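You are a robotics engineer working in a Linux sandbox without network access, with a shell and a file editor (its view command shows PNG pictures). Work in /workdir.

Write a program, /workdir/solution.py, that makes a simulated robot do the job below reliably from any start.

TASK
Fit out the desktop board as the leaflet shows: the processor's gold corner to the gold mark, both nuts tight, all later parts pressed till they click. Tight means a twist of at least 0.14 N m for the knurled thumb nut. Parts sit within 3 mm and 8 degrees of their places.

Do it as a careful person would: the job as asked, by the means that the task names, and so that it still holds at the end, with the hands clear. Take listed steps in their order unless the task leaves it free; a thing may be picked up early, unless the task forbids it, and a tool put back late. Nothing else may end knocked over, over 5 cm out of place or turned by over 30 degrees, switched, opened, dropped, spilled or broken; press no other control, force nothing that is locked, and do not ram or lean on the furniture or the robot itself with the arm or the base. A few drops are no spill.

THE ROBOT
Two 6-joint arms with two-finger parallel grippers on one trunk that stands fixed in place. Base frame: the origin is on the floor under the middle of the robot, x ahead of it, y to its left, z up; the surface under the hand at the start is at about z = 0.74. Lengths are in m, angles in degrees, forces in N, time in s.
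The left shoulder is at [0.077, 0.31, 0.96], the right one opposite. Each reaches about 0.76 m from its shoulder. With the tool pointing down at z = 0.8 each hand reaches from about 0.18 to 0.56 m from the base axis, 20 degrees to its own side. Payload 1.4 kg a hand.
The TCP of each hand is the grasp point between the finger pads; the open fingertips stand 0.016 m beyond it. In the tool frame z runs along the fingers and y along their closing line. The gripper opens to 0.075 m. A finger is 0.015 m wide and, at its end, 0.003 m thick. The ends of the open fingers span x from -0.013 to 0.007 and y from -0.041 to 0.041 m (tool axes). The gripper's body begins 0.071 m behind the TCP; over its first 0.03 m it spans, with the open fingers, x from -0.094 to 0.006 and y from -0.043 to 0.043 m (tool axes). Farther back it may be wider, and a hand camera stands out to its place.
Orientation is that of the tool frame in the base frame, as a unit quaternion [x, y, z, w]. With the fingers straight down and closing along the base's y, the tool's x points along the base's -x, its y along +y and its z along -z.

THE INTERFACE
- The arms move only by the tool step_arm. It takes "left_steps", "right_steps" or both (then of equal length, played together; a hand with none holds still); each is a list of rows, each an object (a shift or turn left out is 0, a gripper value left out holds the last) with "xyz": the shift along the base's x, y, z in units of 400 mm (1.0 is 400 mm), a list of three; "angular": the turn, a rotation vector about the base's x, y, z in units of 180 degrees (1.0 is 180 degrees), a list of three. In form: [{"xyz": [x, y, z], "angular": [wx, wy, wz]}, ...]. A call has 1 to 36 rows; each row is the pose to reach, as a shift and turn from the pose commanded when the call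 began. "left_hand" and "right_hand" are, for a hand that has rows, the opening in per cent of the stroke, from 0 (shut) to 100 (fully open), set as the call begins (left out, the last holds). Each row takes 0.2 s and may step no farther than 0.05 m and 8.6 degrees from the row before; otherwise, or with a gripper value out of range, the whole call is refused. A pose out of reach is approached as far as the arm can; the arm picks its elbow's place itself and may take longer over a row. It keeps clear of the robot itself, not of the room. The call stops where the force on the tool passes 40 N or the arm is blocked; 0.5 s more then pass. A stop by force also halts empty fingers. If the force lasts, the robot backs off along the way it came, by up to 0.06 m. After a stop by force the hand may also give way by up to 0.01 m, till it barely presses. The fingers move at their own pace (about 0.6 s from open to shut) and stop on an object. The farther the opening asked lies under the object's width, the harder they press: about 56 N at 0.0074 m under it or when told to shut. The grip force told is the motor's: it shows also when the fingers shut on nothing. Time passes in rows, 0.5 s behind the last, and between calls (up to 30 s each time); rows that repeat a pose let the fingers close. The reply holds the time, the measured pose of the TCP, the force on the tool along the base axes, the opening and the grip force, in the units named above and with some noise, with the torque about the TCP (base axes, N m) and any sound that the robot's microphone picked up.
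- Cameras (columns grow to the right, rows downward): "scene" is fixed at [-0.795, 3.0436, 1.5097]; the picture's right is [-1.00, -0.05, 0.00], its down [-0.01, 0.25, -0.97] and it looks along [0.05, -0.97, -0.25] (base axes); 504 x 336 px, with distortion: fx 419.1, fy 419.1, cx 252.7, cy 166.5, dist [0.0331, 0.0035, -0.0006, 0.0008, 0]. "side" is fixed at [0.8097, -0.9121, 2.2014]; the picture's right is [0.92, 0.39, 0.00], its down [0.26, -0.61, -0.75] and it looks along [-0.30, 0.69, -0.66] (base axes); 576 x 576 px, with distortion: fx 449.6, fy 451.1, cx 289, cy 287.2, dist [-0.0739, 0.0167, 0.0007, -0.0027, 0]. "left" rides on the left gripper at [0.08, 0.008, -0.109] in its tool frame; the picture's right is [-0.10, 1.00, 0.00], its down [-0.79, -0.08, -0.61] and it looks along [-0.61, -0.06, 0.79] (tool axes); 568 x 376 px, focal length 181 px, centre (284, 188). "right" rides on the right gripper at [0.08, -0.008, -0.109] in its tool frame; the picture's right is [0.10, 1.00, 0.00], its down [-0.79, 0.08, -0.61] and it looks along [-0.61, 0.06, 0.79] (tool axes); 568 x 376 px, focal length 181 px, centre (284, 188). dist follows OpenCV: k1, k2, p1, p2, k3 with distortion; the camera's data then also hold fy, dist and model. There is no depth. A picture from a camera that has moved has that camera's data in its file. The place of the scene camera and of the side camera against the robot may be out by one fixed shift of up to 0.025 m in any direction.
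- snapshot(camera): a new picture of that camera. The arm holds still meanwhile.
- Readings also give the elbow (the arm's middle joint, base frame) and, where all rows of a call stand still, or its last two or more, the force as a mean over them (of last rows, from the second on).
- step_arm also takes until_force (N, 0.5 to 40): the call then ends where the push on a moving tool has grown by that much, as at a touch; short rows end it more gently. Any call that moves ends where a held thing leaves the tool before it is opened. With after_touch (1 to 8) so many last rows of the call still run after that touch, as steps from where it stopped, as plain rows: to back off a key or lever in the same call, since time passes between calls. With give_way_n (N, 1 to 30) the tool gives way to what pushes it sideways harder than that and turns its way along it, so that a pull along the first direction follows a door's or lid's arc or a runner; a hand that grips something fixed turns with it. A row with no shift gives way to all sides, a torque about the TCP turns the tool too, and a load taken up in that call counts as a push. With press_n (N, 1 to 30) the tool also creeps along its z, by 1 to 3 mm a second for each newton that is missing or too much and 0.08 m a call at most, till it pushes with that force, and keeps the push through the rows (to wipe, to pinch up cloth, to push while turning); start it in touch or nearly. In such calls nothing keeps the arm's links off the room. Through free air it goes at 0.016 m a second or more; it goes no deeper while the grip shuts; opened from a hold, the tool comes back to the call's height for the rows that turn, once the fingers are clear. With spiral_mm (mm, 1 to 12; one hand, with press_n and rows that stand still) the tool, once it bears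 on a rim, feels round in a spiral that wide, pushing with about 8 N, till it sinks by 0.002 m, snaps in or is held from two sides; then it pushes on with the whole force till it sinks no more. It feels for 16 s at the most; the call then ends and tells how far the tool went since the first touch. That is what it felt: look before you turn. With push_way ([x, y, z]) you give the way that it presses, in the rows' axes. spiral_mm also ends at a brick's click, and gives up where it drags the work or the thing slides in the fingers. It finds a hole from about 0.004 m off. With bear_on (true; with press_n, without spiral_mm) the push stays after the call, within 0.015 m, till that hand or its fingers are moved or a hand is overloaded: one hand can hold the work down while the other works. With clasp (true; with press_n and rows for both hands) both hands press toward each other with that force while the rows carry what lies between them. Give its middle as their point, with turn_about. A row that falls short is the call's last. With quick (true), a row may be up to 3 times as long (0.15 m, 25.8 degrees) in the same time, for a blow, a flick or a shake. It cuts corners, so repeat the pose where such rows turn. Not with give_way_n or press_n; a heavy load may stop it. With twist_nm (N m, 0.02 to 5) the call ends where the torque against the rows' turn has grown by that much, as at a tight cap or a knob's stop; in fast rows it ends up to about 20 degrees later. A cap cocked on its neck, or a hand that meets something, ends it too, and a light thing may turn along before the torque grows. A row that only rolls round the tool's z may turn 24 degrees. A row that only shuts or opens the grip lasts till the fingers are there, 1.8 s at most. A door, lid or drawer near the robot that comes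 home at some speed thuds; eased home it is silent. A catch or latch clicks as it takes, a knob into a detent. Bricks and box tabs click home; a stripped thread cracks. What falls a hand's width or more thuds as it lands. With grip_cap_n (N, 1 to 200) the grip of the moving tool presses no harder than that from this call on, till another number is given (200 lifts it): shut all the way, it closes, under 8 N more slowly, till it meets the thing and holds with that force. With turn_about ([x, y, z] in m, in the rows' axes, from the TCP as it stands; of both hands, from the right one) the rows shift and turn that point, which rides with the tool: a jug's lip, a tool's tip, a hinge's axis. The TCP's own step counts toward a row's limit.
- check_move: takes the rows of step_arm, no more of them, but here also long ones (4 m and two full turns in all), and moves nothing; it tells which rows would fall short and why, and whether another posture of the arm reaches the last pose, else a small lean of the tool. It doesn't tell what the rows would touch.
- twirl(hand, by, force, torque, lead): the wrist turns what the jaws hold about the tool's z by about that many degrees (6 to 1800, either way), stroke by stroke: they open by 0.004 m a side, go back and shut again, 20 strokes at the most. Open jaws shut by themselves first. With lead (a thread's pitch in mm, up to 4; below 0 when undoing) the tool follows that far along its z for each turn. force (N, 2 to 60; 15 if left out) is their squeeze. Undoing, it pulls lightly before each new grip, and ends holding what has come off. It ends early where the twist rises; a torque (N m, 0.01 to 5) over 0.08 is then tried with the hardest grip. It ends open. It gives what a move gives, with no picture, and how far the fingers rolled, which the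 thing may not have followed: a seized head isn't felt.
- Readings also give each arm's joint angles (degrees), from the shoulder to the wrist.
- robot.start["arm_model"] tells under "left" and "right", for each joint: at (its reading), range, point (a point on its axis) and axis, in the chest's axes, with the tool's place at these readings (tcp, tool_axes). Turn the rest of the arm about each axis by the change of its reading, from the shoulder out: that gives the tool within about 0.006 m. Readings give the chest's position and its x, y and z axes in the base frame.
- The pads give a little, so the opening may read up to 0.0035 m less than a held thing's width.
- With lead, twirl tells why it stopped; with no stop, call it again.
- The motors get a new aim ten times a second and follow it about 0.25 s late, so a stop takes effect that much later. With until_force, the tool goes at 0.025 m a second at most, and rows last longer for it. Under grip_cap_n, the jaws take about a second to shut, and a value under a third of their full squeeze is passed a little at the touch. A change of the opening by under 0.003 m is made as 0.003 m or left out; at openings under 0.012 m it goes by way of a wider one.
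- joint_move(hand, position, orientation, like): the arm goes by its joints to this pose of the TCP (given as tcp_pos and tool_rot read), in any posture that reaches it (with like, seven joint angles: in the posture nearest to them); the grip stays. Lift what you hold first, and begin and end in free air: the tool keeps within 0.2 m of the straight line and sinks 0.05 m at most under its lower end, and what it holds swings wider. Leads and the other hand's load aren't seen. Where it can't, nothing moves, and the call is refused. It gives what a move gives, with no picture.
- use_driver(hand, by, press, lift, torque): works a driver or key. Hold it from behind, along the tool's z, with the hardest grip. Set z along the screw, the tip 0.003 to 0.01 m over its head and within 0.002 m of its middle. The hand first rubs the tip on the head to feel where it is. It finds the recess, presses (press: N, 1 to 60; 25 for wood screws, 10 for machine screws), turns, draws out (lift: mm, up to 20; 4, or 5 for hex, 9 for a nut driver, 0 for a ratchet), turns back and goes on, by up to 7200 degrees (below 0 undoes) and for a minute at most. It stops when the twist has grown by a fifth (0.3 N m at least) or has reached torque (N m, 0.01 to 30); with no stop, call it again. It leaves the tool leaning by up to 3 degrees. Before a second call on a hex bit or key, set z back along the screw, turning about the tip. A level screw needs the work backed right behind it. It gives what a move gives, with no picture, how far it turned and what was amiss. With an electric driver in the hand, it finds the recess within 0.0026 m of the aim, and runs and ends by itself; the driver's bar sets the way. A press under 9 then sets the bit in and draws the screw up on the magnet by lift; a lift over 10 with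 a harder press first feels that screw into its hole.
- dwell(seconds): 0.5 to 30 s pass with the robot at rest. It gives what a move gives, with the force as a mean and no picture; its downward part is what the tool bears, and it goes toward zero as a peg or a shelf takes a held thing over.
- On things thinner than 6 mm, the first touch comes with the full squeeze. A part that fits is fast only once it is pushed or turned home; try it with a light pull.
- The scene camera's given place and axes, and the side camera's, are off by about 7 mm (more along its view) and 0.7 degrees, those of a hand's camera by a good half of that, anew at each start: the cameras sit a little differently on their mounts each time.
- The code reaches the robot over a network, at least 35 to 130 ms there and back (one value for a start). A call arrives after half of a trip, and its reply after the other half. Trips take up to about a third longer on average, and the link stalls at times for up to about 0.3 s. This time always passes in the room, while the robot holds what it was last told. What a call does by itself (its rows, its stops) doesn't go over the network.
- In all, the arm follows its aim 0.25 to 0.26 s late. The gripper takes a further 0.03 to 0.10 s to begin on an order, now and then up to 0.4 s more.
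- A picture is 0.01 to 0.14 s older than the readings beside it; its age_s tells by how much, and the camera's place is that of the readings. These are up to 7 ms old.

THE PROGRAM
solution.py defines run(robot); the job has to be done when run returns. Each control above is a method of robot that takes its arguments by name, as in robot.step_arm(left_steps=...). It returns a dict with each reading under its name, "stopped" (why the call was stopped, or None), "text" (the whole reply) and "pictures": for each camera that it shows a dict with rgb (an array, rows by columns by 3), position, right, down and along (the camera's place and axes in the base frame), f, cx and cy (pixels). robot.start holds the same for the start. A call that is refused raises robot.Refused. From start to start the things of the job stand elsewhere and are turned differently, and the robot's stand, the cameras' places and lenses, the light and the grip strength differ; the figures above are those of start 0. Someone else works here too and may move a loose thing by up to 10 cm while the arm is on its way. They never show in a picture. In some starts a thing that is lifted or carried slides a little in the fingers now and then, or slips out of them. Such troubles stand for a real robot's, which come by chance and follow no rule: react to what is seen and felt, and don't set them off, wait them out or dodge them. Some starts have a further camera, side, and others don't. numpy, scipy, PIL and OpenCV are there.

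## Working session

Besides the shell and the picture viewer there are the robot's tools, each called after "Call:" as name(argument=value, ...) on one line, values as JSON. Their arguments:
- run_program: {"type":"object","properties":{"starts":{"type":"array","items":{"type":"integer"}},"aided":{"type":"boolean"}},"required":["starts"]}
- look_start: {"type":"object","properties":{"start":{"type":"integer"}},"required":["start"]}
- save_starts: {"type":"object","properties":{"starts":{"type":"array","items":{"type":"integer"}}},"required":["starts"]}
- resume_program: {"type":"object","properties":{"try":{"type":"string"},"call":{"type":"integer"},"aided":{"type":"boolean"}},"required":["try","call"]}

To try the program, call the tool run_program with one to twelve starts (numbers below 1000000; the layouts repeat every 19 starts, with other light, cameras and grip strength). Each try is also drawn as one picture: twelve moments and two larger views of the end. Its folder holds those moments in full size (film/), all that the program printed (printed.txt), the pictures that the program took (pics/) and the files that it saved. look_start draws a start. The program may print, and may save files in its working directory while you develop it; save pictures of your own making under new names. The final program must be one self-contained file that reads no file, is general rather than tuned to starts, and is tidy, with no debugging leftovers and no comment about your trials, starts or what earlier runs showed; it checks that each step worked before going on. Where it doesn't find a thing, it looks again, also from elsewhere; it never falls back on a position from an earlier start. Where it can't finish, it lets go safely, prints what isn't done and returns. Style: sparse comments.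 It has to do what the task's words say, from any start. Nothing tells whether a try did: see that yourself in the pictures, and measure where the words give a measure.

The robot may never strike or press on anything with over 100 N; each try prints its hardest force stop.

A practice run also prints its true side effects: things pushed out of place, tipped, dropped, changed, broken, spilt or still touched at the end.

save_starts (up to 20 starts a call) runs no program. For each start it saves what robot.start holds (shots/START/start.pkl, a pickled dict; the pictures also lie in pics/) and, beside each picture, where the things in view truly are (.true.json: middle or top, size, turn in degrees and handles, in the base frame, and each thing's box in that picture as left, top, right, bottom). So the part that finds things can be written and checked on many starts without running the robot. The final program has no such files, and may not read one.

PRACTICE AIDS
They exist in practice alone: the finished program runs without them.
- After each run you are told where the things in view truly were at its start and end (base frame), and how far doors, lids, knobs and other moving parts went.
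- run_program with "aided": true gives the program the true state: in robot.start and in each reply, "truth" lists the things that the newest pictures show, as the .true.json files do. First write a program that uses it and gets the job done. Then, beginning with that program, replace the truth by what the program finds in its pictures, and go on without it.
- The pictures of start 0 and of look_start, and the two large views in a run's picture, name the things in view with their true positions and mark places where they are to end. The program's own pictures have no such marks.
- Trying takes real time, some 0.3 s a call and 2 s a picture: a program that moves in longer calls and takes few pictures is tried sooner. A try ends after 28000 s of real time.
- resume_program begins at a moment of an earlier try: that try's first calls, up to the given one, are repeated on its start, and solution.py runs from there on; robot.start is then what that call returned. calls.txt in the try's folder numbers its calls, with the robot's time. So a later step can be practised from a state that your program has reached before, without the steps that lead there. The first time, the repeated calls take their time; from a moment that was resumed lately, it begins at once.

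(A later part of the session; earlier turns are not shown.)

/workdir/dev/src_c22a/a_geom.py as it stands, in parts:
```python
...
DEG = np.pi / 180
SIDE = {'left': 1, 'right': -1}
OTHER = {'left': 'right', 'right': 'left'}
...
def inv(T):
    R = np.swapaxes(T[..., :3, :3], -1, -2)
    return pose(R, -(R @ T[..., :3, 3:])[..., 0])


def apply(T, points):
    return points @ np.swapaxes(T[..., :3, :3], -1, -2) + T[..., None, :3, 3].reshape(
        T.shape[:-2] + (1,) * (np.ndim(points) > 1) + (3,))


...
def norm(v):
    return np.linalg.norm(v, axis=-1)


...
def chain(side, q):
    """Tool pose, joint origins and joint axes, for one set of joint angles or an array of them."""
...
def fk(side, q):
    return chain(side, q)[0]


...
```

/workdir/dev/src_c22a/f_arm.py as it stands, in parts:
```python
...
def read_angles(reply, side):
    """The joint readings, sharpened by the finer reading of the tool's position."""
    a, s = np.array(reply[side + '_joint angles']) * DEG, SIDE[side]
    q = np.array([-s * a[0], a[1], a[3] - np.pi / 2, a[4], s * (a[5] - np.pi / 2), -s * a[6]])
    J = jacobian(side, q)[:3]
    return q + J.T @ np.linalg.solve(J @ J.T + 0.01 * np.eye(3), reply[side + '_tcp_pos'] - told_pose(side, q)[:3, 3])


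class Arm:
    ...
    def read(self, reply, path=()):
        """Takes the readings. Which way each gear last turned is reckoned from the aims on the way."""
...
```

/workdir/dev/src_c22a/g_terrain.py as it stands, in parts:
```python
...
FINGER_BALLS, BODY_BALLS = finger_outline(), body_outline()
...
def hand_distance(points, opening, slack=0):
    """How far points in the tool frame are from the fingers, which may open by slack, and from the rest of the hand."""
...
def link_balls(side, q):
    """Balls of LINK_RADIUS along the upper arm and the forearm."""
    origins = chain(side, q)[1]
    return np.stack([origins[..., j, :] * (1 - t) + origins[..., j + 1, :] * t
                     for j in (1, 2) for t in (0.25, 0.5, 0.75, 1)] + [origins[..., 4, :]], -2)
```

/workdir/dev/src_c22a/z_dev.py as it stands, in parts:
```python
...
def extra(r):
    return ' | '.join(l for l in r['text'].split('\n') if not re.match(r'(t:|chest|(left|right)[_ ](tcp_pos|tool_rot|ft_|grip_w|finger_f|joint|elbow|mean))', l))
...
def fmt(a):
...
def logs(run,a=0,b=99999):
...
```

```bash
cd /workdir && cat src/l_plan.py && cat src/f_arm.py | head -110
```

```text
# ---------------------------------------------------------------- planning

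PICKING, HANDING, LETTING_GO = 0.008, 0.012, 0.005
STAND_OFF, HAND_OVER, PINCH = 0.05, 2.5, 0.0015
LAYING = {'clock cell': 14, 'drive heat sink': 7, 'stick drive': 4, 'long heat sink': 4}


def meeting_poses(side):
    """Poses of the giving hand in the air between the two arms."""
    draw = np.random.default_rng(0).uniform
    q = draw((-58, 0, -45, -70, -70, -110), (-20, 60, 50, 75, 70, 110), (120000, 6)) * DEG * (SIDE[side], 1, 1, 1, 1, 1)
    T = fk(side, q)
    return T[(abs(T[:, :3, 3] - (0.39, 0, 0.93)) < (0.08, 0.1, 0.08)).all(1) & (T[:, 2, 2] < 0.35)][:5000]


MEETINGS = {side: meeting_poses(side) for side in SIDE}


def in_view(kind, load, eyes, hands, terrain=None):
    """For each camera's place, the share of a part that it sees past some hands, given as pose and opening."""
    marks, normals = apply(load, kind.skin.points[::7]), kind.skin.normals[::7] @ load[:3, :3].T
    back = eyes[:, None] - marks
    ray = marks[:, None] + back[:, :, None] * np.geomspace(0.02, 0.8, 14)[:, None]
    free = np.all([np.minimum(*hand_distance(apply(inv(tool), ray), opening)).min(2) > 0 for tool, opening in hands], 0)
    if terrain is not None:
        free &= (ray[..., 2] > terrain.height(ray)).all(2)
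    facing = np.maximum((back * normals).sum(2) / norm(back) / norm(normals), 0)
    return (facing * free).mean(1) / np.maximum(facing.mean(1), np.sqrt(0.25 * facing.mean(1)))


def rate_holds(cal, side, grasps, poses, terrain, slack, loose=None, slant=0.55):
    """The cost of holding the part at each pose in each grasp.

    In a seat the fingertips need room both ways: opened, and squeezed into the part's outline."""
    cost = np.full((len(poses), len(grasps)), np.inf, np.float32)
    upward = np.float32(poses[:, 2, :3]) @ np.float32(grasps.G[:, 1:3, :3]).transpose(1, 2, 0)
    pairs = np.argwhere((upward[1] < 0.05) & (abs(upward[0]) < slant))
    for at, held in [batch.T for batch in np.array_split(pairs, 1 + len(pairs) // 6000)]:
        tools, width = poses[at] @ inv(grasps.G[held]), grasps.width[held]
        room = cal.reach(side, tools)[1]
        ok = np.flatnonzero(room > 0.5 * DEG)
        gaps = [width[ok] + slack] + [np.maximum(width[ok] - 0.003, 0)] * (slack == LETTING_GO)
        tips = np.min([terrain.clearance(shifted(tools[ok], 0.0012 * Z), opened(FINGER_BALLS[:40], gap)) for gap in gaps], 0)
        ok, tips = ok[tips >= 0], tips[tips >= 0]
        fingers = opened(FINGER_BALLS, width[ok] + slack)
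        near = terrain.clearance(shifted(tools[ok], 0.003 * Z), fingers)
        far = np.minimum(terrain.clearance(tools[ok], BODY_BALLS), terrain.clearance(tools[ok], opened(SLIDER_BALLS, width[ok] + slack)))
        total = 2 * lack(room[ok], 9 * DEG) + 2 * lack(near, 0.006) + 2 * lack(far, 0.016) + 0.6 * (1 + tools[ok, 2, 2])
        total += 6 * lack(room[ok], 3.5 * DEG)
        if slack == LETTING_GO:
            eye = (tools[ok] @ cal.mount(side))[:, 2, 3] - poses[at[ok], 2, 3]
            total += 3 * lack(tips, 0.0038) + 3 * lack(near, 0.004) + 3 * lack(eye, 0.09)
        if loose is not None:
            total += 8 * lack(np.minimum(loose.clearance(tools[ok], fingers), loose.clearance(tools[ok], BODY_BALLS) - 0.006), 0.013)
        cost[at[ok], held[ok]] = np.where((near > -0.0007) & (far > 0.003), total, np.inf)
    return cost


def rate_stations(*arguments, extra=0):
    """For each grasp the cost of holding the part at the best of some poses, and which pose that is."""
    cost = rate_holds(*arguments) + np.reshape(extra, (-1, 1))
    return cost.min(0), cost.argmin(0)


def rate_picks(cal, side, grasps, poses, terrain, loose):
    """Like rate_holds, for taking a part up. The bracket of a card that lies flat gives no hold."""
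    pinches = (grasps.width < PINCH) & (poses[:, 2, 2:3] < 0.9)
    return np.where(pinches, np.inf, rate_holds(cal, side, grasps, poses, terrain, PICKING, loose))


def rate_seats(cal, side, grasps, seats, terrain, extra=0):
    lean, short = norm(seats[:, 2, :2] - seats[0, 2, :2]), norm(seats[:, :3, 3] - seats[0, :3, 3]) > 0
    return rate_stations(cal, side, grasps, seats, terrain, LETTING_GO, extra=extra + 1.5 * short + 10 * lean)


def hands_apart(first, second):
    """The least distance between two hands that hold one part, with a discount on that of their bodies."""
    gaps = []
    for one, other in ((first, second), (second, first)):
        M = np.float32(one.G @ inv(other.G))
        balls = [opened(FINGER_BALLS[:12], other.width), opened(FINGER_BALLS[::3], other.width + HANDING),
                 opened(FINGER_BALLS[1::3], other.width + HANDING), opened(SLIDER_BALLS[::3], other.width + HANDING)]
        width = np.float32(one.width)[:, None]
        fingers, body = hand_distance(apply(M, np.float32(np.concatenate(balls, 1)[..., :3])), width, HANDING)
        bodies = np.minimum(*hand_distance(apply(M, np.float32(BODY_BALLS[::2, :3])), width, HANDING)) - BODY_BALLS[::2, 3]
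        gaps += [fingers.min(1), body.min(1) / 2.5, bodies.min(1) / 2.5]
    return np.min(gaps, 0)


def rate_pairs(first, second):
    facing = (first.G[:, 2, :3] * second.G[:, 2, :3]).sum(1)
    cost, ok = np.full(len(facing), np.inf), np.flatnonzero(facing < 0.55)
    if len(ok):
        gap = hands_apart(first[ok], second[ok])
        cost[ok] = np.where(gap > 0.0022, HAND_OVER + 6 * lack(gap, 0.007) + 2 * np.maximum(facing[ok], 0), np.inf)
    return cost


def varied(cost, most):
    """Some of the cheaper choices, not all alike."""
    noisy = cost - 0.7 * np.random.default_rng(0).gumbel(size=len(cost))
    chosen = np.union1d(np.argsort(noisy)[:most], np.argsort(cost)[:most // 10])
    return chosen[np.isfinite(cost[chosen])]


class Step:
    """A grasp of one arm and what comes next: the seat, a meeting at which the other arm takes over, or a rest on the mat."""

    def __init__(self, side, grasp, cost, meeting=None, taker=None, rest=None):
        self.side, self.grasp, self.cost, self.meeting, self.taker, self.rest = side, grasp, cost, meeting, taker, rest


class Planner:
    """Finds the grasps by which a part gets to its seat: one, or more with hand-overs in the air or a rest on the mat."""

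    def __init__(self, cal, scene, part, grasps):
        self.cal, self.scene, self.part, self.kind, self.grasps = cal, scene, part, part.kind, grasps
        self.seats, self.terrain, self.loose = scene.board @ part.seat @ part.kind.seatings, scene.terrain([part]), scene.loose(part)
        self.ends = {side: rate_seats(cal, side, grasps, self.seats, self.terrain)[0] + grasps.cost for side in SIDE}
        self.relays, self.rests, self.effort = {}, None, 1

    def spots(self, pitch):
        """Level places on the mat and the rack."""
        scene, terrain = self.scene, self.terrain
        spots = apply(scene.board, np.array(list(itertools.product(*[np.arange(*b, pitch) for b in scene.mat.T], [0]))))
        spots[:, 2] = terrain.height(spots)
        level = terrain.height(spots, -3) < np.minimum(spots[:, 2], TABLE_Z + 0.006) + 0.001
        rack = (spots[:, 1] > scene.board[1, 3]) & bool(self.kind.turns)
        return spots[level & (spots[:, 0] > 0.33) & ((spots[:, 2] < TABLE_Z + 0.002) | rack)]

    def free(self, poses):
        """Those poses at which the part lies clear of everything."""
        if len(poses) > 4000:
            return np.vstack([self.free(half) for half in np.array_split(poses, 2)])
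        outline = apply(poses, self.kind.hull[::3])
        return poses[(self.terrain.height(outline, 4).max(1) < outline[..., 2].min(1) + 0.002) & (self.loose.height(outline, 7).max(1) == 0)]

    def straight(self, poses):
        """For each pose at rest, the cost of taking the part from there straight to its seat."""
        cost = np.full(len(poses), np.inf)
        for side, chosen in [(side, varied(self.ends[side], 100)) for side in SIDE]:
            picks = rate_picks(self.cal, side, self.grasps[chosen], poses, self.terrain, self.loose)
            cost = np.minimum(cost, (picks + self.ends[side][chosen]).min(1, initial=np.inf))
        return cost + 2 * (apply(poses, self.kind.hull)[..., 2].min(-1) > TABLE_Z + 0.002)

    def prospects(self, poses):
        """Roughly the cost of going on from each pose at rest. For hand-overs it is best if both arms can take the part."""
        grasps = self.grasps[varied(self.grasps.cost, 300)]
        picks = [(rate_picks(self.cal, side, grasps, poses, self.terrain, self.loose) + grasps.cost).min(1) for side in SIDE]
        least = min(30, *[ends.min() for ends in self.ends.values()])
        return np.minimum(self.straight(poses), least + 5 + np.minimum(picks, 20).mean(0) + np.minimum(np.min(picks, 0), 30))

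    def roughly(self, rate, poses):
        """The cost of some poses, allowing for a part that comes to lie a little off."""
        cost = rate(poses)
        shaken = [rate(pose(rz(yaw * DEG) @ poses[:, :3, :3], poses[:, :3, 3] + np.array([x, y, 0]) * MM))
                  for x, y, yaw in ((5, 0, 7), (-5, 0, 7), (0, 5, -7), (0, -5, -7))]
        return (cost + np.minimum(shaken, cost + 8).sum(0)) / 5

    def resting(self):
        """Poses on the mat from which a hand can take the part straight to its seat, each with the cost of that."""
        if self.rests is None:
            spots, chance, found = self.spots(0.02), np.random.default_rng(self.part.layings), []
            spots = spots[(self.terrain.height(spots, -1) < TABLE_Z + 0.012) & (spots[:, 0] < 0.62) & (abs(spots[:, 1]) < 0.42)]
            for rest in self.kind.steady:
                poses = self.kind.lying(rest, chance.uniform(0, 2 * np.pi, (12, len(spots))), spots).reshape(-1, 4, 4)
                poses = chance.permutation(self.free(poses))[:700]
                poses = poses[varied(self.straight(poses), 40)]
                found.append((poses, self.roughly(self.straight, poses)))
            self.rests = [np.concatenate(a) for a in zip(*found)]
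        return self.rests

    def takers(self, side, relayed):
        """Grasps with the cost of all that follows them: the seating, or else one more hand-over."""
        if not relayed:
            chosen = varied(self.ends[side], 250 * self.effort)
            return self.grasps[chosen], self.ends[side][chosen]
        if side not in self.relays:
            last = varied(self.ends[OTHER[side]], 60)
            middle = varied(self.grasps.cost, 40000 * self.effort // max(len(last), 1))
            cost = np.full(len(middle), np.inf)
            for k in last:
                pairs = rate_pairs(self.grasps[middle], self.grasps[np.full(len(middle), k)])
                cost = np.minimum(cost, pairs + self.ends[OTHER[side]][k] + self.grasps.cost[middle] + 1)
            chosen = varied(cost, 250)
            self.relays[side] = self.grasps[middle[chosen]], cost[chosen]
        return self.relays[side]

    def meeting(self, side, given, taken):
        """The cost of the best pose in the air for a hand-over, and the giver's pose there."""
        givers, across = MEETINGS[side], given.G[0] @ inv(taken.G[0])
        ready = across @ pose(p=-STAND_OFF * Z)
        eye = (ready @ self.cal.mount(OTHER[side]))[None, :3, 3]
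        seen = in_view(self.kind, given.G[0], eye, [(np.eye(4), given.width[0]), (ready, taken.width[0] + HANDING)])[0]
        if seen < 0.25:
            return np.inf, None
        takers = givers @ across
        qa, qb = self.cal.reach(side, givers), self.cal.reach(OTHER[side], takers)
        back = pose(p=-STAND_OFF * Z)
        backed = self.cal.reach(OTHER[side], takers @ back)[1], self.cal.reach(side, givers @ back)[1] + 3 * DEG
        room = np.min([qa[1], qb[1], *backed, 72 * DEG - abs(qb[0][:, 0])], 0)
        cost = 2 * lack(room, 35 * DEG) + 0.3 * (2 + givers[:, 2, 2] + takers[:, 2, 2]) + abs(givers[:, 2, 3] - 0.87) * 4
        cost += 5 * lack(seen, 0.8) + 3 * lack(np.minimum(givers[:, 0, 3], takers[:, 0, 3]) - 0.28, 0.1)
        ok = np.argsort(np.where(room > 7 * DEG, cost, np.inf))[:min(120, (room > 7 * DEG).sum())]
        links = link_balls(side, qa[0][ok]), link_balls(OTHER[side], qb[0][ok])
        gaps = [norm(links[0][:, :, None] - links[1][:, None]).min((1, 2)) - 2 * LINK_RADIUS]
        for tools, balls in ((givers[ok], links[1]), (takers[ok], links[0])):
            gaps += [np.minimum(*hand_distance(apply(inv(tools), balls), 0.075)).min(1) - LINK_RADIUS,
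                     self.terrain.clearance(shifted(tools, -0.01 * Z), hand_balls(0.075)),
                     self.terrain.clearance(tools @ back @ pose(p=-0.015 * Z), BODY_BALLS)]
        ok = ok[np.min(gaps, 0) > 0.02]
        return (cost[ok[0]], givers[ok[0]]) if len(ok) else (np.inf, None)

    def best(self, starts):
        """The best first step. starts: for each arm the grasps it can begin with, their costs, and those of seating."""
        best = Step(None, None, np.inf)
        for side, (grasps, cost, seating) in starts.items():
            k = np.argmin(cost + seating)
            if cost[k] + seating[k] < best.cost:
                best = Step(side, grasps[[k]], cost[k] + seating[k])
        least, passing = min(ends.min() for ends in self.ends.values()), 4 * (self.kind.name == 'buzzer') + 1.5 * (self.kind.radius < 0.02)
        for side, (grasps, cost, _) in starts.items():
            before = cost + LAYING.get(self.kind.name, 2.5) + 3 * self.part.layings
            if before.min() + least + 1.5 < best.cost:
                best = self.laying(side, grasps[varied(before, 150)], before[varied(before, 150)], best)
        for relayed in (False, True):
            for side, (grasps, cost, _) in starts.items():
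                before = cost + passing * (1 + relayed)
                if before.min() + (HAND_OVER + 1.5) * (1 + relayed) < best.cost:
                    takers, after = self.takers(OTHER[side], relayed)
                    chosen = varied(before, 60000 * self.effort // max(len(after), 1))
                    best = self.handing(side, grasps[chosen], before[chosen], takers, after, best)
        if best.side is None and self.effort == 1 and min(cost.min() for _, cost, _ in starts.values()) + least < np.inf:
            self.relays, self.effort = {}, 2
            return self.best(starts)
        return best

    def laying(self, side, grasps, before, best):
        poses, after = self.resting()
        total = rate_holds(self.cal, side, grasps, shifted(poses, 0.002 * Z), self.terrain, PICKING, self.loose) + after[:, None] + before
        if total.min(initial=np.inf) >= best.cost:
            return best
        at, k = np.unravel_index(total.argmin(), total.shape)
        return Step(side, grasps[[k]], total[at, k], rest=poses[at])

    def handing(self, side, givers, before, takers, after, best):
        total = (before[:, None] + after).ravel()
        order = np.argsort(total)[:np.isfinite(total).sum()]
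        for first in range(0, len(order), 2500):
            batch = order[first:first + 2500]
            if total[batch[0]] + HAND_OVER + 1 > best.cost:
                break
            i, j = np.divmod(batch, len(after))
            cost = total[batch] + rate_pairs(givers[i], takers[j])
            for k in varied(cost, 10):
                if cost[k] + 0.6 < best.cost:
                    extra, meeting = self.meeting(side, givers[i[[k]]], takers[j[[k]]])
                    if cost[k] + extra < best.cost:
                        best = Step(side, givers[i[[k]]], cost[k] + extra, meeting, takers[j[[k]]])
        return best

# ---------------------------------------------------------------- driving the arms

FRICTION = DEG * np.array([[0.38, 0.485, 0.28, 0.75, 0.64, 0.66], [0, 0.091, 0.131, 0.29, 0, 0]])
SAG = -DEG * np.array([0, 0.016, 0.041, 0.15, 1, 0])
STIFFNESS = np.array([66, 66, 66, 15, 9, 9.])


def friction(side, q):
    """The middle and the half width of the band of aims that leave the joints at rest."""
    load = weight_torque(side, q)
    return SAG * load, FRICTION[0] + FRICTION[1] * abs(load)


def read_pose(reply, side):
    return pose(Rotation.from_quat(reply[side + '_tool_rot']).as_matrix(), reply[side + '_tcp_pos'])


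def nominal_mount(side):
    s = SIDE[side]
    axes = [[-0.0976 * s, -0.78687, -0.60936], [0.99523, -0.0769 * s, -0.0601 * s], [0.00043 * s, -0.61231, 0.79062]]
    return pose(Rotation.from_matrix(axes).as_matrix(), (0.08, 0.008 * s, -0.109))


def read_angles(reply, side):
    """The joint readings, sharpened by the finer reading of the tool's position."""
    a, s = np.array(reply[side + '_joint angles']) * DEG, SIDE[side]
    q = np.array([-s * a[0], a[1], a[3] - np.pi / 2, a[4], s * (a[5] - np.pi / 2), -s * a[6]])
    J = jacobian(side, q)[:3]
    return q + J.T @ np.linalg.solve(J @ J.T + 0.01 * np.eye(3), reply[side + '_tcp_pos'] - told_pose(side, q)[:3, 3])


class Arm:
    """One arm in the terms of its own readings: what it was told, and where it has got to."""

    BACKLASH = 0.15 * DEG

    def __init__(self, robot, side):
        self.robot, self.side = robot, side
        self.q = self.aim = read_angles(robot.start, side)
        self.lag, self.clicks, self.other, self.adrift = np.zeros(6), 0, None, False
        self.read(robot.start)

    def take(self, reply, path=()):
        """Takes a reply. A click counts one up, and a pop, with which a part comes out again, one down."""
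        for sounds in re.findall('heard:(.*)', reply['text']):
            self.clicks += len(re.findall('click|snap', sounds)) - sounds.count('pop')
        self.read(reply, path)
        self.other.read(reply)

    def read(self, reply, path=()):
        """Takes the readings. Which way each gear last turned is reckoned from the aims on the way."""
        q, last = read_angles(reply, self.side), self.q
        sag, band = friction(self.side, q)
        for aim in list(path) + [None]:
            now = q if aim is None else np.clip(last, aim - sag - band, aim - sag + band)
            if aim is None and len(path):
                now = np.where(abs(now - last) < 0.7 * DEG, np.where((now - last) * self.lag < 0, last, now), now)
            self.lag, last = np.clip(self.lag + (now - last) / self.BACKLASH, -1, 1), now
        self.q, self.reply = q, reply
        self.opening, self.force = reply[self.side + '_grip_width'], np.array(reply[self.side + '_ft_force'])

    def ramp(self, start, goal, pace=1.0):
        """Joint angles from start to goal in steps that one row allows."""
        ends = fk(self.side, np.linspace(start, goal, 9))
        length = norm(np.diff(ends[:, :3, 3], axis=0)).max() / 0.042
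        angle = norm(rotvec(ends[1:, :3, :3] @ ends[:-1, :3, :3].transpose(0, 2, 1))).max() / (7.5 * DEG)
        rows = max(1, int(np.ceil(8 * max(length, angle, abs(goal - start).max() / (8 * 9 * DEG)) / pace)))
        return list(np.linspace(start, goal, rows + 1)[1:])

    def play(self, path, opening=None, rest=2, **options):
        """Follows aims, and rests at the last so that the slow wrist arrives."""
        path = list(path) + [path[-1]] * rest
        for first in range(0, len(path), 36):
            part = np.array(path[first:first + 36])
            base = told_pose(self.side, self.aim)
            steps = [difference(T, base) for T in told_pose(self.side, part)]
            call = {self.side + '_steps': [{'xyz': list(s[:3] / 0.4), 'angular': list(s[3:] / np.pi)} for s in steps]}
            if opening is not None:
                call[self.side + '_hand'] = float(np.clip(opening / 0.075 * 100, 0, 100))
            reply = self.robot.step_arm(**call, **options)
            self.take(reply, part)
            self.aim, self.peak = part[-1], self.force
            if 'out of reach' in reply['text']:
                reply['stopped'] = reply['stopped'] or 'out of reach'
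            if reply['stopped']:
                self.other.stay()
                self.stay()
                break
        return reply

    def stay(self):
        """Makes the present pose the commanded one, which is unknown after a stop of either arm."""
        position, orientation, like = [self.reply[self.side + key] for key in ('_tcp_pos', '_tool_rot', '_joint angles')]
        self.aim, self.adrift = self.q, False
        try:
            self.take(self.robot.joint_move(hand=self.side, position=position, orientation=orientation, like=like))
        except self.robot.Refused:
            note('REFUSED stay')
            self.adrift = True

    def picture(self):
        shot = self.robot.snapshot(camera=self.side)['pictures'][self.side]
        return View(self.side, shot['rgb'], self.q, self.lag, self.opening)
```

```bash
cd /workdir && grep -h "!!" runs/048*/notes.txt | sed 's/^[0-9]* [0-9]*s //' | sed 's/[0-9.]\+/N/g' | cut -c1-150 | sort | uniq -c | sort -rn | head -24; for r in runs/048*; do echo $r $(grep -c "other arm" $r/notes.txt) $(grep -c "leant" $r/notes.txt); done
```

```text
     74 !! heard: snap
     19 !! stopped in row N (left hand): the arm was blocked
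     12 !! stopped in row N (right hand): the arm was blocked (hand on something outside)
     10 !! heard: snap | stopped in row N (right hand): the arm was blocked (hand on something outside)
     10 !! heard: snap | stopped in row N (left hand): the arm was blocked
      8 !! stopped in row N (left hand): the force on the tool passed its limit at N N (the readings are from after the stop)
      8 !! right hand out of reach, approached as far as the arm can: row N (row N: the arm can't take that pose from this posture; short by N m and N degrees
      6 !! stopped in row N (left hand): the arm was blocked (hand on something outside)
      5 !! stopped in row N (right hand): the arm was blocked
      5 !! heard: thud
      3 !! stopped in row N (right hand): the force on the tool passed its limit at N N (the readings are from after the stop)
      3 !! left hand out of reach, approached as far as the arm can: row N (row N: the arm can't take that pose from this posture; short by N m and N degrees)
      2 !! the right forearm leant on something, up to N N
      2 !! the left forearm leant on something, up to N N
      2 !! left hand out of reach, approached as far as the arm can: row N (row N: the arm is stretched; short by N m and N degrees)
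      1 !! stopped in row N (left hand): the held thing left the tool
      1 !! right hand out of reach, approached as far as the arm can: row N (row N: the arm would meet the robot's body; short by N m and N degrees)
      1 !! right hand out of reach, approached as far as the arm can: row N (row N: the arm would meet the other arm; short by N m and N degrees) | the right 
      1 !! right hand out of reach, approached as far as the arm can: row N (row N: the arm is stretched; short by N m and N degrees)
      1 !! right hand out of reach, approached as far as the arm can: row N (row N: joint N at its end (N is at the shoulder); short by N m and N degrees)
      1 !! left hand out of reach, approached as far as the arm can: row N (row N: the arm would meet the other arm; short by N m and N degrees) | the left fo
      1 !! heard: snap | stopped in row N (right hand): the arm was blocked
      1 !! heard: snap | stopped in row N (left hand): the force on the tool passed its limit at N N (the readings are from after the stop)
      1 !! heard: snap | stopped in row N (left hand): the arm was blocked (hand on something outside)
runs/048_start103 0 0
runs/048_start104 0 0
runs/048_start110 0 0
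runs/048_start111 0 0
runs/048_start112 0 0
runs/048_start114 2 6
runs/048_start115 0 0
runs/048_start117 0 0
runs/048_start127 0 0
runs/048_start128 0 0
runs/048_start129 0 0
runs/048_start132 0 0
```

```bash
cd /workdir && ./n.sh 048_start114 373 382 | grep "!!" | cut -c1-420; python3 tools/ev.py 048_start114 372 381 2>&1 | cut -c1-300 | head -30; sed -n 1,200p src/a_geom.py | grep -n "def link_balls" -A14; grep -n LINK_RADIUS src/a_geom.py src/k_grasp.py src/g_terrain.py
```

```text
374 !! right hand out of reach, approached as far as the arm can: row 21 (row 21: the arm would meet the other arm; short by 0.003 m and 0.0 degrees) | the right forearm 
375 !! the left forearm leant on something, up to 7 N
376 !! the right forearm leant on something, up to 5 N
379 !! left hand out of reach, approached as far as the arm can: row 4 (row 4: the arm would meet the other arm; short by 0.003 m and 1.0 degrees) | the left forearm lean
380 !! the right forearm leant on something, up to 9 N
381 !! the left forearm leant on something, up to 5 N
372 ih .93/.94/.9 [.1 -.2 -.5 .1 .5 -.1]
374 !! right hand out of reach, approached as far as the arm can: row 21 (row 21: the arm would meet the other arm
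375 !! the left forearm leant on something, up to 7 N
376 !! the right forearm leant on something, up to 5 N
378 ih .50/.84/1.0 [1.6 0 -.8 -.2 -.4 .1]
379 !! left hand out of reach, approached as far as the arm can: row 4 (row 4: the arm would meet the other arm; s
380 !! the right forearm leant on something, up to 9 N
381 !! the left forearm leant on something, up to 5 N
src/g_terrain.py:67:LINK_RADIUS = 0.05
src/g_terrain.py:93:    """Balls of LINK_RADIUS along the upper arm and the forearm."""
```

```bash
cd /workdir && cat tools/ev.py tools/dev.py tools/shots.py | cut -c1-240; cat src/i_kinds.py
```

```text
# ev.py RUN from to [keys] : compact events
import sys,glob,re
run=glob.glob('/workdir/runs/%s*'%sys.argv[1])[0];a,b=int(sys.argv[2]),int(sys.argv[3]);keys=tuple(sys.argv[4].split(',')) if len(sys.argv)>4 else ('examine','pick','again','shut','hand over','peck','no click','sits','pressed','STUCK','!!',
def c(t):
    t=re.sub(r' +',' ',t).replace('[ ','[').replace(' ]',']').replace('. ',' ').replace('.]',']').replace('mm','').replace('-0 ','0 ').replace('-0]','0]')
    t=re.sub(r'(?<![\d])0\.(\d)',r'.\1',t)
    return t
last=None;ih=[]
for l in open(run+'/notes.txt'):
    m=re.match(r'(\d+) \d+s (.*)',l)
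    if not m or not a<=int(m[1])<=b or not m[2].startswith(keys): continue
    t=c(m[2])
    if t==last: continue
    last=t
    if t.startswith('in hand'):
        if ih and not '!' in t: continue
        ih=[1];t='ih'+t[7:]
    elif not t.startswith(('peck','no click')): ih=[]
    if t.startswith('hand over'): t='HO '+t.split()[2]+' w,d,gap '+' '.join(t.split()[-3:])
    if t.startswith('examine'): t='ex '+t[t.index('('):].replace('at[','[')
    if t.startswith('again'): t=re.sub(r' \[[^]]*\]$','',t)
    print(m[1],t[:110])
exec(open('/workdir/tools/base.py').read());exec(open('/workdir/src/z_dev.py').read())
def note(*a,view=None,show=()):
    if a[0]!='run': print(' '.join(fmt(x) for x in a))
class NoRobot:
    start=None;Refused=Exception
def job_of(run,name='state'): return resume(NoRobot(),glob.glob('runs/%s*'%run)[0]+'/%s.pkl'%name)
def put(hand,T,opening=None):
    hand.q=hand.aim=hand.cal.readings(hand.side,T)
    if opening is not None: hand.opening=opening
def synth(job,camera,extra=()):
    th=job.scene.around()+list(extra)
    for h in job.hands.values():
        th+=[(fingers(h.opening),h.tool),(palm(h.opening),h.tool)]+([(h.part.model,h.load)] if h.part else [])
    th=[(m,T) for m,T in th if apply(inv(camera)@T,m.corners)[:,2].min()>0.003 or m is BOARD]
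    c,f,n,o=render(th,camera,(0,0,568,376),1);c[0]=MAT
    return np.clip(c[f],0,255).astype(np.uint8)[::-1,::-1].copy()
def view_of(d):
    v=View.__new__(View);v.__dict__.update(d);v.pixels=cv2.imdecode(d['pixels'],1);v.blocked=np.zeros((HEIGHT,WIDTH),np.uint8)
    v.hand=[(fingers(v.opening),v.tool),(fingers(v.other[1]),v.other[0])];return v
# usage: shots.py RUN cols zoom call[r|f]...   draws noted views with their fitted models
import sys
exec(open('/workdir/tools/base.py').read());exec(open('/workdir/src/z_dev.py').read())
run=glob.glob('runs/%s*'%sys.argv[1])[0];SH,LG,RU=logs(os.path.basename(run));K={k.name:k for s in leaflet() for k in s}
cols,k=int(sys.argv[2]),float(sys.argv[3]);ims=[];lab=[]
for a in sys.argv[4:]:
    raw=a.endswith('r');full=a.endswith('f');n=int(a.rstrip('rf'))
    for c,name,v,show in SH:
        if c==n:
            th=[(K[m[0]].model if m else BOARD,T) for m,T in show]
            if full or not th: fr=(0,0,568,376);z=1
            else:
                px=project(v['camera'],apply(th[0][1],th[0][0].middle));h=int(210/k);u,w=int(np.clip(px[0],h,568-h)),int(np.clip(px[1],h,376-h));fr=(u-h,w-h,u+h,w+h);z=int(k)
            ims.append(outline(v['pixels'] if v['pixels'].ndim==3 else cv2.imdecode(v['pixels'],1),[] if raw else th[:1],v['camera'],fr,z));lab.append('%d %s'%(c,name))
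sheet(ims,cols,'v/a.png',1,lab)


# ---------------------------------------------------------------- the leaflet

RESTS = {'up': np.eye(3), 'front': ry(-np.pi / 2), 'back': ry(np.pi / 2), 'left': rx(-np.pi / 2), 'right': rx(np.pi / 2),
         'down': rx(np.pi)}


HOMES = {'memory stick': (0, (-75.5, 33.8, 6), (-75.5, 80.3, 6)), 'video card': (0, (144.5, -6.5, 6)), 'clock cell': (0, (78.4, -81.8, 5)),
         'processor': (1, (-36, 67, 12.7)), 'socket frame': (1, (-29, -60, 12.7)), 'stick drive': (1, (43, 51.5, 12.7)),
         'drive heat sink': (1, (47, -59, 12.7))}


DIAGONALS = [(1, 2, angle) for angle in (-35, -25, 25, 35)]
LEANS, JUST_INSIDE = (-26, -18, -10, 0, 10, 18, 26), 0.0034


class Kind:
    """A kind of part. turns: how often it fits in a full turn. entry: its height over the seat at the first touch.

    Its rests are named after the side that lies below, the usual ones before the bar. body: its shape for grasps.
    skews: slanted grasps that hold it. plain: its look without fine ribs. tab: which of its solids can be pinched alone.
    leans: the angles at which it may be let go just inside its seat, for a press to bring it home.
    cants: leans that a slot allows. shown: what can be seen of it in its foam. A broad part lies flat in its seat."""

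    def __init__(self, name, solids, seats, turns, entry, rests, body=None, skews=(), plain=None, tab=None, leans=(), shown=None):
        self.name, self.model, self.turns, self.entry = name, Model(solids), turns, entry * MM
        self.seats = [pose(p=np.array(seat) * MM) for seat in seats]
        self.skin, self.radius = Skin(self.model), norm(self.model.high - self.model.middle)
        self.rests = {name: RESTS[name] for name in rests.replace('|', '').split()}
        self.clicks = name not in ('processor', 'socket frame', 'cooler', 'thumb nut')
        self.stop = 0.005 if name == 'thumb nut' else 0
        sole = np.ptp(self.model.corners[self.model.corners[:, 2] < self.model.low[2] + MM], axis=0)[:2]
        self.broad, self.foot = sole.min() > 0.0138, sole.max() / 2 * bool(turns)
        self.at_home = Kind(name, shown, seats, turns, entry, rests) if shown else self
        self.usual = rests.split('|')[0].split()
        stands = sole.min() > 0.0115
        self.steady = ['up'] * int(stands) + [rest for rest in self.usual if rest != 'up'] or list(self.rests)[1:]
        self.body, self.skews = body or [solid for solid in solids if solid.hard], skews
        self.plain, self.tab = Model(plain) if plain else self.model, tab and solids[tab]
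        self.twins = pose(rz(np.arange(turns or 24) * 2 * np.pi / (turns or 24)))
        tipped = [pose(ry(a), (-0.0017 * np.sin(a), 0, self.model.high[0] * abs(np.sin(a)) + self.entry - JUST_INSIDE)) @ self.twins
                  for a in np.radians(leans)]
        self.seatings = np.vstack([self.twins] + tipped)
        self.cants = np.vstack([pose(ry(a * DEG)) @ self.twins for a in (-6, -3, 3, 6)])[:99 * bool(skews)]
        self.hull = np.vstack([solid.corners for solid in self.body] + [self.skin.points[::4]])

    def apart(self, A, B):
        """The distance and the angle between two poses, as far as they can be told apart."""
        turned = A[:3, :3].T @ B[:3, :3]
        cosine = (np.einsum('nij,ij->n', self.twins[:, :3, :3], turned).max() - 1) / 2 if self.turns else turned[2, 2]
        return norm(apply(A, self.model.middle) - apply(B, self.model.middle)), np.arccos(np.clip(cosine, -1, 1))

    def lies_as_usual(self, T):
        return any(RESTS[rest][2] @ T[2, :3] > 0.9 for rest in self.usual)

    def lying(self, rest, yaw, at, tilt=np.eye(3)):
        """Poses on a rest, with the part's middle over the given points and its lowest corner on their level."""
        R = tilt @ RESTS[rest]
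        drop = ((self.model.corners - self.model.middle) @ R[2]).min()
        R = rz(yaw) @ R
        return pose(R, at - drop * Z - R @ self.model.middle)


def leaflet():
    return [
        [Kind('processor', processor(), [(*SOCKET, 3)], 1, 2.7, 'up |', [box(40, 40, (0, 7), SILVER)])],
        [Kind('socket frame', socket_frame(), [(*SOCKET, 0)], 2, 5.7, 'up |', [box(74, 58, (0, 8), RED)])],
        [Kind('cooler', cooler(), [(*SOCKET, 10)], 2, 17.5, 'up | front')],
        [Kind('thumb nut', nut(), [(*at, 17) for at in STUDS], 0, 14.5, 'up | front down')],
        [Kind('fan', fan(), [(*SOCKET, 40)], 4, 3.5, 'up | down')],
        [Kind('square heat sink', square_sink(), [(62, 38, 1.5)], 4, 2.5, 'up | front down', [box(36, 36, (0, 15), GOLD)]),
         Kind('long heat sink', long_sink(), [(-109, 18, 1), (-109, -48, 1)], 2, 2.5, 'front | up down', [box(14, 56, (0, 24), GREY)],
              plain=long_sink_outline())],
        [Kind('clock cell', cell(), [(18, 50, 1)], 2, 7.5, 'up | front', shown=cell_top()),
         Kind('stick drive', drive(), [(14, -20, 2)], 1, 7, 'up |', leans=LEANS)],
        [Kind('drive heat sink', drive_sink(), [(14, -20, 5.5)], 2, 3.5, 'up | front', leans=LEANS)],
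        [Kind('memory stick', memory(), [(-42, 86, 1.5), (-42, 106, 1.5)], 1, 4.5, 'up | left right')],
        [Kind('security module', security(), [(104, 66, 1.2)], 2, 5, 'front | up left down', None, DIAGONALS),
         Kind('buzzer', buzzer(), [(104, 102, 1)], 0, 3.3, 'front | up down'),
         Kind('start button', start_button(), [(62, 98, 1.2)], 2, 5, 'front | up left down', None, DIAGONALS),
         Kind('wireless module', wireless(), [(58, -14, 1.2)], 2, 5, 'front | up left', None, DIAGONALS)],
        [Kind('network card', network_card(), [(54, -70, 1.2)], 1, 5, 'front | back up', tab=3)],
        [Kind('video card', video_card(), [(108, -50, 1.2)], 1, 5, 'up | front back', tab=2)]]


class Part:
    """One part: its pose, if known. Its state is home, loose, held, astray on the board, or seated."""

    def __init__(self, kind, number):
        self.kind, self.model, homes = kind, kind.model, HOMES.get(kind.name)
        self.home, self.state = homes and (homes[0], homes[1 + number]), 'home' if homes else 'loose'
        self.T, self.last, self.trust, self.fast = None, None, 0, False
        self.seat, self.turns, self.decoys = kind.seats[number], 0, []
        self.presses, self.layings, self.fetches, self.drags = 0, 0, 0, [0, 0]

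    def lose(self, place):
        self.T, self.last, self.state, self.trust = None, place, 'loose', 0

    @property
    def sight(self):
        return self.kind.at_home if self.state == 'home' else self.kind

    @property
    def middle(self):
        return apply(self.T, self.model.middle)
```

```bash
cd /workdir && sed -n 60,96p src/g_terrain.py && cat > t150.py <<'E'
exec(open('tools/dev.py').read())
SH,LG,RU=logs('048_start114',370,384)
for n,name,kw,r in LG:
    if 372<=n<=381 and name!='snapshot':
        qs={s:read_angles(r,s) for s in SIDE}
        L={s:link_balls(s,qs[s]) for s in SIDE}
        d=norm(L['left'][:,None]-L['right'][None]);i,j=np.unravel_index(d.argmin(),d.shape)
        print(n,name,(qs['left']/DEG).round(),(qs['right']/DEG).round(),'links %.0f'%(d.min()*1e3),i,j,np.round(r['left_elbow'],2),np.round(r['right_elbow'],2))
        if n in(374,379): print(r['text'][-420:] if 0 else extra(r)[:500])
E
(ulimit -v 3000000; timeout 200 python3 -u t150.py)
```

```text
    points = [(x, y, -71, 0) for x in np.linspace(-94, 6, 6) for y in np.linspace(-43, 43, 5)]
    points += [(x, y, -101, 0) for x in (-94, -44, 6) for y in (-44, 0, 44)]
    points += [(87, 0, -118, 19), (62, 0, -133, 10), (35, 0, -149, 10), (8, 0, -160, 14)]
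    points += [(-44 + 24 * np.cos(a), 24 * np.sin(a), z, 16) for a in np.arange(6) * np.pi / 3 for z in (-125, -165, -200)]
    return np.array(points) * MM


LINK_RADIUS = 0.05
FINGER_BALLS, BODY_BALLS = finger_outline(), body_outline()
SLIDER_BALLS = MM * np.array([(x, y, z, 0) for x in (-78, -50, -22, 6) for y in (-26, 26) for z in (-62, -76)])


def opened(balls, opening):
    return balls + np.sign(balls) * (0, 0.5, 0, 0) * np.asarray(opening)[..., None, None]


def hand_balls(opening):
    return np.vstack([opened(FINGER_BALLS, opening), opened(SLIDER_BALLS, opening), BODY_BALLS])


def hand_distance(points, opening, slack=0):
    """How far points in the tool frame are from the fingers, which may open by slack, and from the rest of the hand."""
    x, y, z = np.moveaxis(points, -1, 0) / np.float32(MM)
    y = abs(y)
    gap = y - opening / MM / 2
    outer = np.maximum(5.3 - 0.18 * z, 2.5 - 0.41 * z) + slack / MM / 2
    finger = np.max([x - 5.5, 0.66 * z - 0.75 * x - 14.9, z - 15, -76 - z, -gap, gap - outer], 0)
    body = np.max([x - 14, -94 - x, np.minimum(y - 44, gap - 26 - slack / MM / 2), z + 60, -230 - z], 0)
    camera = np.max([x - 106, -x, y - 20, z + 99, -175 - z], 0)
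    return finger * MM, np.minimum(body, camera) * MM


def link_balls(side, q):
    """Balls of LINK_RADIUS along the upper arm and the forearm."""
    origins = chain(side, q)[1]
    return np.stack([origins[..., j, :] * (1 - t) + origins[..., j + 1, :] * t
                     for j in (1, 2) for t in (0.25, 0.5, 0.75, 1)] + [origins[..., 4, :]], -2)
373 step_arm [-19.  69. -51.  57. -31.  68.] [-35.   7.   7.  76.  -1.  -0.] links 574 2 0 [0.31 0.21 1.06] [ 0.1  -0.33  1.22]
374 step_arm [-19.  69. -51.  57. -31.  68.] [ 58.  42.   4.  12. -42. -45.] links 166 4 8 [0.31 0.22 1.06] [ 0.16 -0.13  1.16]
right hand out of reach, approached as far as the arm can: row 21 (row 21: the arm would meet the other arm; short by 0.003 m and 0.0 degrees) | the right forearm leant on something, up to 9 N
375 joint_move [-18.  69. -51.  57. -31.  68.] [ 58.  42.   5.  12. -42. -45.] links 166 4 8 [0.31 0.22 1.06] [ 0.16 -0.13  1.16]
376 joint_move [-18.  69. -51.  57. -31.  68.] [ 58.  42.   5.  12. -42. -45.] links 167 4 8 [0.31 0.22 1.06] [ 0.16 -0.13  1.16]
379 step_arm [-18.  71. -59.  59. -32.  66.] [ 58.  43.   5.  14. -42. -45.] links 176 3 8 [0.32 0.22 1.05] [ 0.17 -0.13  1.15]
left hand out of reach, approached as far as the arm can: row 4 (row 4: the arm would meet the other arm; short by 0.003 m and 1.0 degrees) | the left forearm leant on something, up to 8 N
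380 joint_move [-18.  71. -59.  59. -32.  66.] [ 57.  43.   5.  15. -42. -45.] links 176 3 8 [0.32 0.22 1.05] [ 0.17 -0.13  1.15]
381 joint_move [-18.  72. -60.  60. -32.  66.] [ 58.  43.   6.  16. -42. -45.] links 178 3 8 [0.32 0.22 1.04] [ 0.17 -0.13  1.15]
```

```bash
cd /workdir && cat > t150.py <<'E'
exec(open('tools/dev.py').read())
SH,LG,RU=logs('048_start114',370,384)
for n,name,kw,r in LG:
    if n in(374,379):
        qs={s:read_angles(r,s) for s in SIDE};T={s:fk(s,qs[s]) for s in SIDE}
        L={s:link_balls(s,qs[s]) for s in SIDE}
        for s in SIDE:
            o=OTHER[s];print(s,'origins',(chain(s,qs[s])[1]*1e3).round().tolist(),fmt(T[s]))
            B=apply(T[s],BODY_BALLS[:,:3]);d=norm(B[:,None]-L[o][None])-BODY_BALLS[:,3:];i,j=np.unravel_index(d.argmin(),d.shape)
            print('  body-links',d.min(),BODY_BALLS[i]*1e3,j, 'body-body',(np.minimum(*hand_distance(apply(inv(T[o]),B),.075))-BODY_BALLS[:,3]).min(),'link-body',np.minimum(*hand_distance(apply(inv(T[o]),L[s]),.075)).round(3))
        print(extra(r)[:600])
E
(ulimit -v 3000000; timeout 200 python3 -u t150.py); grep -l "other arm" runs/04[0-9]*/notes.txt runs/03[0-9]*/notes.txt | while read f; do echo $f $(grep -c "other arm" $f) $(grep -c leant $f); done
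```

```text
left origins [[60.0, 300.0, 960.0], [79.0, 294.0, 960.0], [311.0, 215.0, 1059.0], [550.0, 135.0, 1044.0], [569.0, 129.0, 973.0], [569.0, 129.0, 973.0]] at[579  72 811] z[ 0.05 -0.56 -0.83] y[1.   0.   0.06]
  body-links 0.2323450058492162 [ -94.  -44. -101.    0.] 8 body-body 0.061429025059313476 link-body [0.14 0.12 0.1  0.08 0.06 0.07 0.12 0.16 0.11]
right origins [[60.0, -300.0, 960.0], [71.0, -283.0, 960.0], [160.0, -133.0, 1158.0], [275.0, 47.0, 1024.0], [297.0, 80.0, 962.0], [297.0, 80.0, 962.0]] at[427  32 860] z[ 0.79 -0.02 -0.62] y[-0.62 -0.02 -0.78]
  body-links 0.12047398805615528 [ -94.  -44. -101.    0.] 5 body-body 0.07310334437585689 link-body [0.41 0.38 0.33 0.28 0.25 0.23 0.2  0.18 0.17]
right hand out of reach, approached as far as the arm can: row 21 (row 21: the arm would meet the other arm; short by 0.003 m and 0.0 degrees) | the right forearm leant on something, up to 9 N
left origins [[60.0, 300.0, 960.0], [79.0, 294.0, 960.0], [315.0, 217.0, 1051.0], [554.0, 139.0, 1062.0], [578.0, 131.0, 993.0], [578.0, 131.0, 993.0]] at[598  68 834] z[ 0.11 -0.59 -0.8 ] y[0.99 0.03 0.11]
  body-links 0.24409293375166613 [ -94.  -44. -101.    0.] 8 body-body 0.08781688751036282 link-body [0.15 0.13 0.1  0.08 0.07 0.08 0.14 0.19 0.15]
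right origins [[60.0, -300.0, 960.0], [71.0, -283.0, 960.0], [163.0, -132.0, 1156.0], [278.0, 44.0, 1016.0], [297.0, 73.0, 951.0], [297.0, 73.0, 951.0]] at[423  18 848] z[ 0.76 -0.07 -0.64] y[-0.65 -0.06 -0.76]
  body-links 0.13003893531296085 [ -56.    -20.78 -200.     16.  ] 3 body-body 0.09869273044595218 link-body [0.43 0.39 0.34 0.29 0.26 0.24 0.21 0.19 0.19]
left hand out of reach, approached as far as the arm can: row 4 (row 4: the arm would meet the other arm; short by 0.003 m and 1.0 degrees) | the left forearm leant on something, up to 8 N
runs/042_start77/notes.txt 1 0
runs/042_start78/notes.txt 2 0
runs/046_start86/notes.txt 3 0
runs/047_start88/notes.txt 3 0
runs/047_start97/notes.txt 2 0
runs/048_start114/notes.txt 2 6
runs/037_start38/notes.txt 3 0
runs/037_start43/notes.txt 5 0
runs/037_start47/notes.txt 1 0
runs/039_start57/notes.txt 3 0
runs/039_start59/notes.txt 6 0
runs/039_start66/notes.txt 1 0
runs/039_start70/notes.txt 2 0
runs/039_start71/notes.txt 4 11
```

```bash
cd /workdir && cat > t150.py <<'E'
exec(open('tools/dev.py').read())
for run in '042_start77 042_start78 046_start86 047_start88 047_start97 048_start114 039_start57 039_start59 039_start66 039_start70 039_start71'.split():
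    ns=[int(l.split()[0]) for l in open('runs/%s/notes.txt'%run) if 'other arm' in l or 'leant' in l]
    try: SH,LG,RU=logs(run,min(ns),max(ns))
    except Exception as e: print(run,e);continue
    for n,name,kw,r in LG:
        if n in ns and name=='step_arm':
            qs={s:read_angles(r,s) for s in SIDE};T={s:fk(s,qs[s]) for s in SIDE};L={s:link_balls(s,qs[s]) for s in SIDE}
            d=norm(L['left'][:,None]-L['right'][None]);i,j=np.unravel_index(d.argmin(),d.shape)
            lb=[np.minimum(*hand_distance(apply(inv(T[OTHER[s]]),L[s]),.075)) for s in SIDE]
            bb=min((np.minimum(*hand_distance(apply(inv(T[OTHER[s]])@T[s],BODY_BALLS[:,:3]),.075))-BODY_BALLS[:,3]).min() for s in SIDE)
            e=extra(r);print(run,n,'LL %.0f'%(d.min()*1e3),i,j,'LB',[(int(x.min()*1e3),int(x.argmin())) for x in lb],'BB %.0f'%(bb*1e3),re.findall(r'short by ([\d.]+)',e)[:1],re.findall(r'the (\w+ \w+) leant',e))
E
(ulimit -v 3000000; timeout 250 python3 -u t150.py)
```

```text
042_start77 532 LL 378 8 8 LB [(231, 7), (207, 6)] BB 120 [] []
042_start78 493 LL 166 8 4 LB [(146, 8), (62, 6)] BB 70 ['0.005'] []
042_start78 498 LL 168 8 4 LB [(134, 8), (64, 4)] BB 75 ['0.005'] []
046_start86 891 LL 149 4 8 LB [(68, 5), (135, 8)] BB 69 ['0.004'] []
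046_start86 898 LL 171 4 8 LB [(50, 5), (157, 8)] BB 84 ['0.028'] []
046_start86 1547 LL 162 8 4 LB [(106, 8), (57, 5)] BB 37 ['0.004'] []
047_start88 352 LL 162 4 8 LB [(62, 5), (129, 8)] BB 71 ['0.013'] []
047_start88 355 LL 159 4 8 LB [(58, 5), (129, 8)] BB 73 ['0.012'] []
047_start88 358 LL 159 4 8 LB [(58, 5), (129, 8)] BB 73 ['0.004'] []
047_start97 435 LL 166 8 4 LB [(141, 8), (63, 6)] BB 68 ['0.005'] []
047_start97 440 LL 166 8 4 LB [(130, 8), (65, 4)] BB 64 ['0.004'] []
048_start114 374 LL 166 4 8 LB [(63, 4), (173, 8)] BB 61 ['0.003'] ['right forearm']
048_start114 379 LL 176 3 8 LB [(72, 4), (190, 7)] BB 88 ['0.003'] ['left forearm']
039_start57 838 LL 145 5 8 LB [(52, 5), (115, 8)] BB 50 ['0.009'] []
039_start57 848 LL 154 4 8 LB [(38, 5), (146, 8)] BB 62 ['0.004'] []
039_start57 864 LL 216 4 8 LB [(70, 6), (181, 8)] BB 85 ['0.022'] []
039_start59 717 LL 148 4 8 LB [(45, 5), (121, 8)] BB 38 ['0.037'] []
039_start59 720 LL 153 4 8 LB [(47, 5), (145, 8)] BB 53 ['0.022'] []
039_start59 723 LL 154 4 8 LB [(47, 5), (143, 8)] BB 51 ['0.035'] []
039_start59 727 LL 154 4 8 LB [(48, 5), (143, 8)] BB 51 ['0.035'] []
039_start59 730 LL 154 4 8 LB [(48, 5), (143, 8)] BB 51 ['0.039'] []
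039_start59 733 LL 155 4 8 LB [(48, 5), (143, 8)] BB 51 ['0.037'] []
039_start66 1072 LL 159 8 5 LB [(130, 8), (50, 6)] BB 57 ['0.01'] []
039_start70 794 LL 158 5 8 LB [(52, 5), (122, 8)] BB 56 ['0.009'] []
039_start70 799 LL 177 4 8 LB [(43, 5), (129, 8)] BB 72 ['0.009'] []
039_start71 102 LL 154 8 4 LB [(153, 8), (66, 6)] BB 35 ['0.003'] []
039_start71 1473 LL 157 8 2 LB [(205, 8), (63, 1)] BB 40 [] ['left forearm']
039_start71 1476 LL 154 8 2 LB [(191, 8), (60, 1)] BB 43 [] []
039_start71 1477 LL 155 8 2 LB [(194, 8), (60, 1)] BB 45 [] []
039_start71 1478 LL 156 8 2 LB [(193, 8), (59, 1)] BB 47 [] []
039_start71 1479 LL 156 8 2 LB [(198, 8), (58, 1)] BB 46 [] []
039_start71 1480 LL 156 8 2 LB [(198, 8), (58, 1)] BB 47 [] []
039_start71 1481 LL 155 8 2 LB [(194, 8), (58, 1)] BB 48 [] []
039_start71 1482 LL 155 8 2 LB [(196, 8), (58, 1)] BB 49 [] []
039_start71 1485 LL 156 8 2 LB [(203, 8), (59, 1)] BB 47 ['0.003'] []
039_start71 1489 LL 153 8 2 LB [(207, 8), (66, 2)] BB 59 ['0.004'] []
039_start71 1492 LL 153 8 2 LB [(211, 8), (68, 2)] BB 61 [] []
039_start71 1497 LL 152 8 2 LB [(209, 8), (67, 2)] BB 62 ['0.011'] []
```

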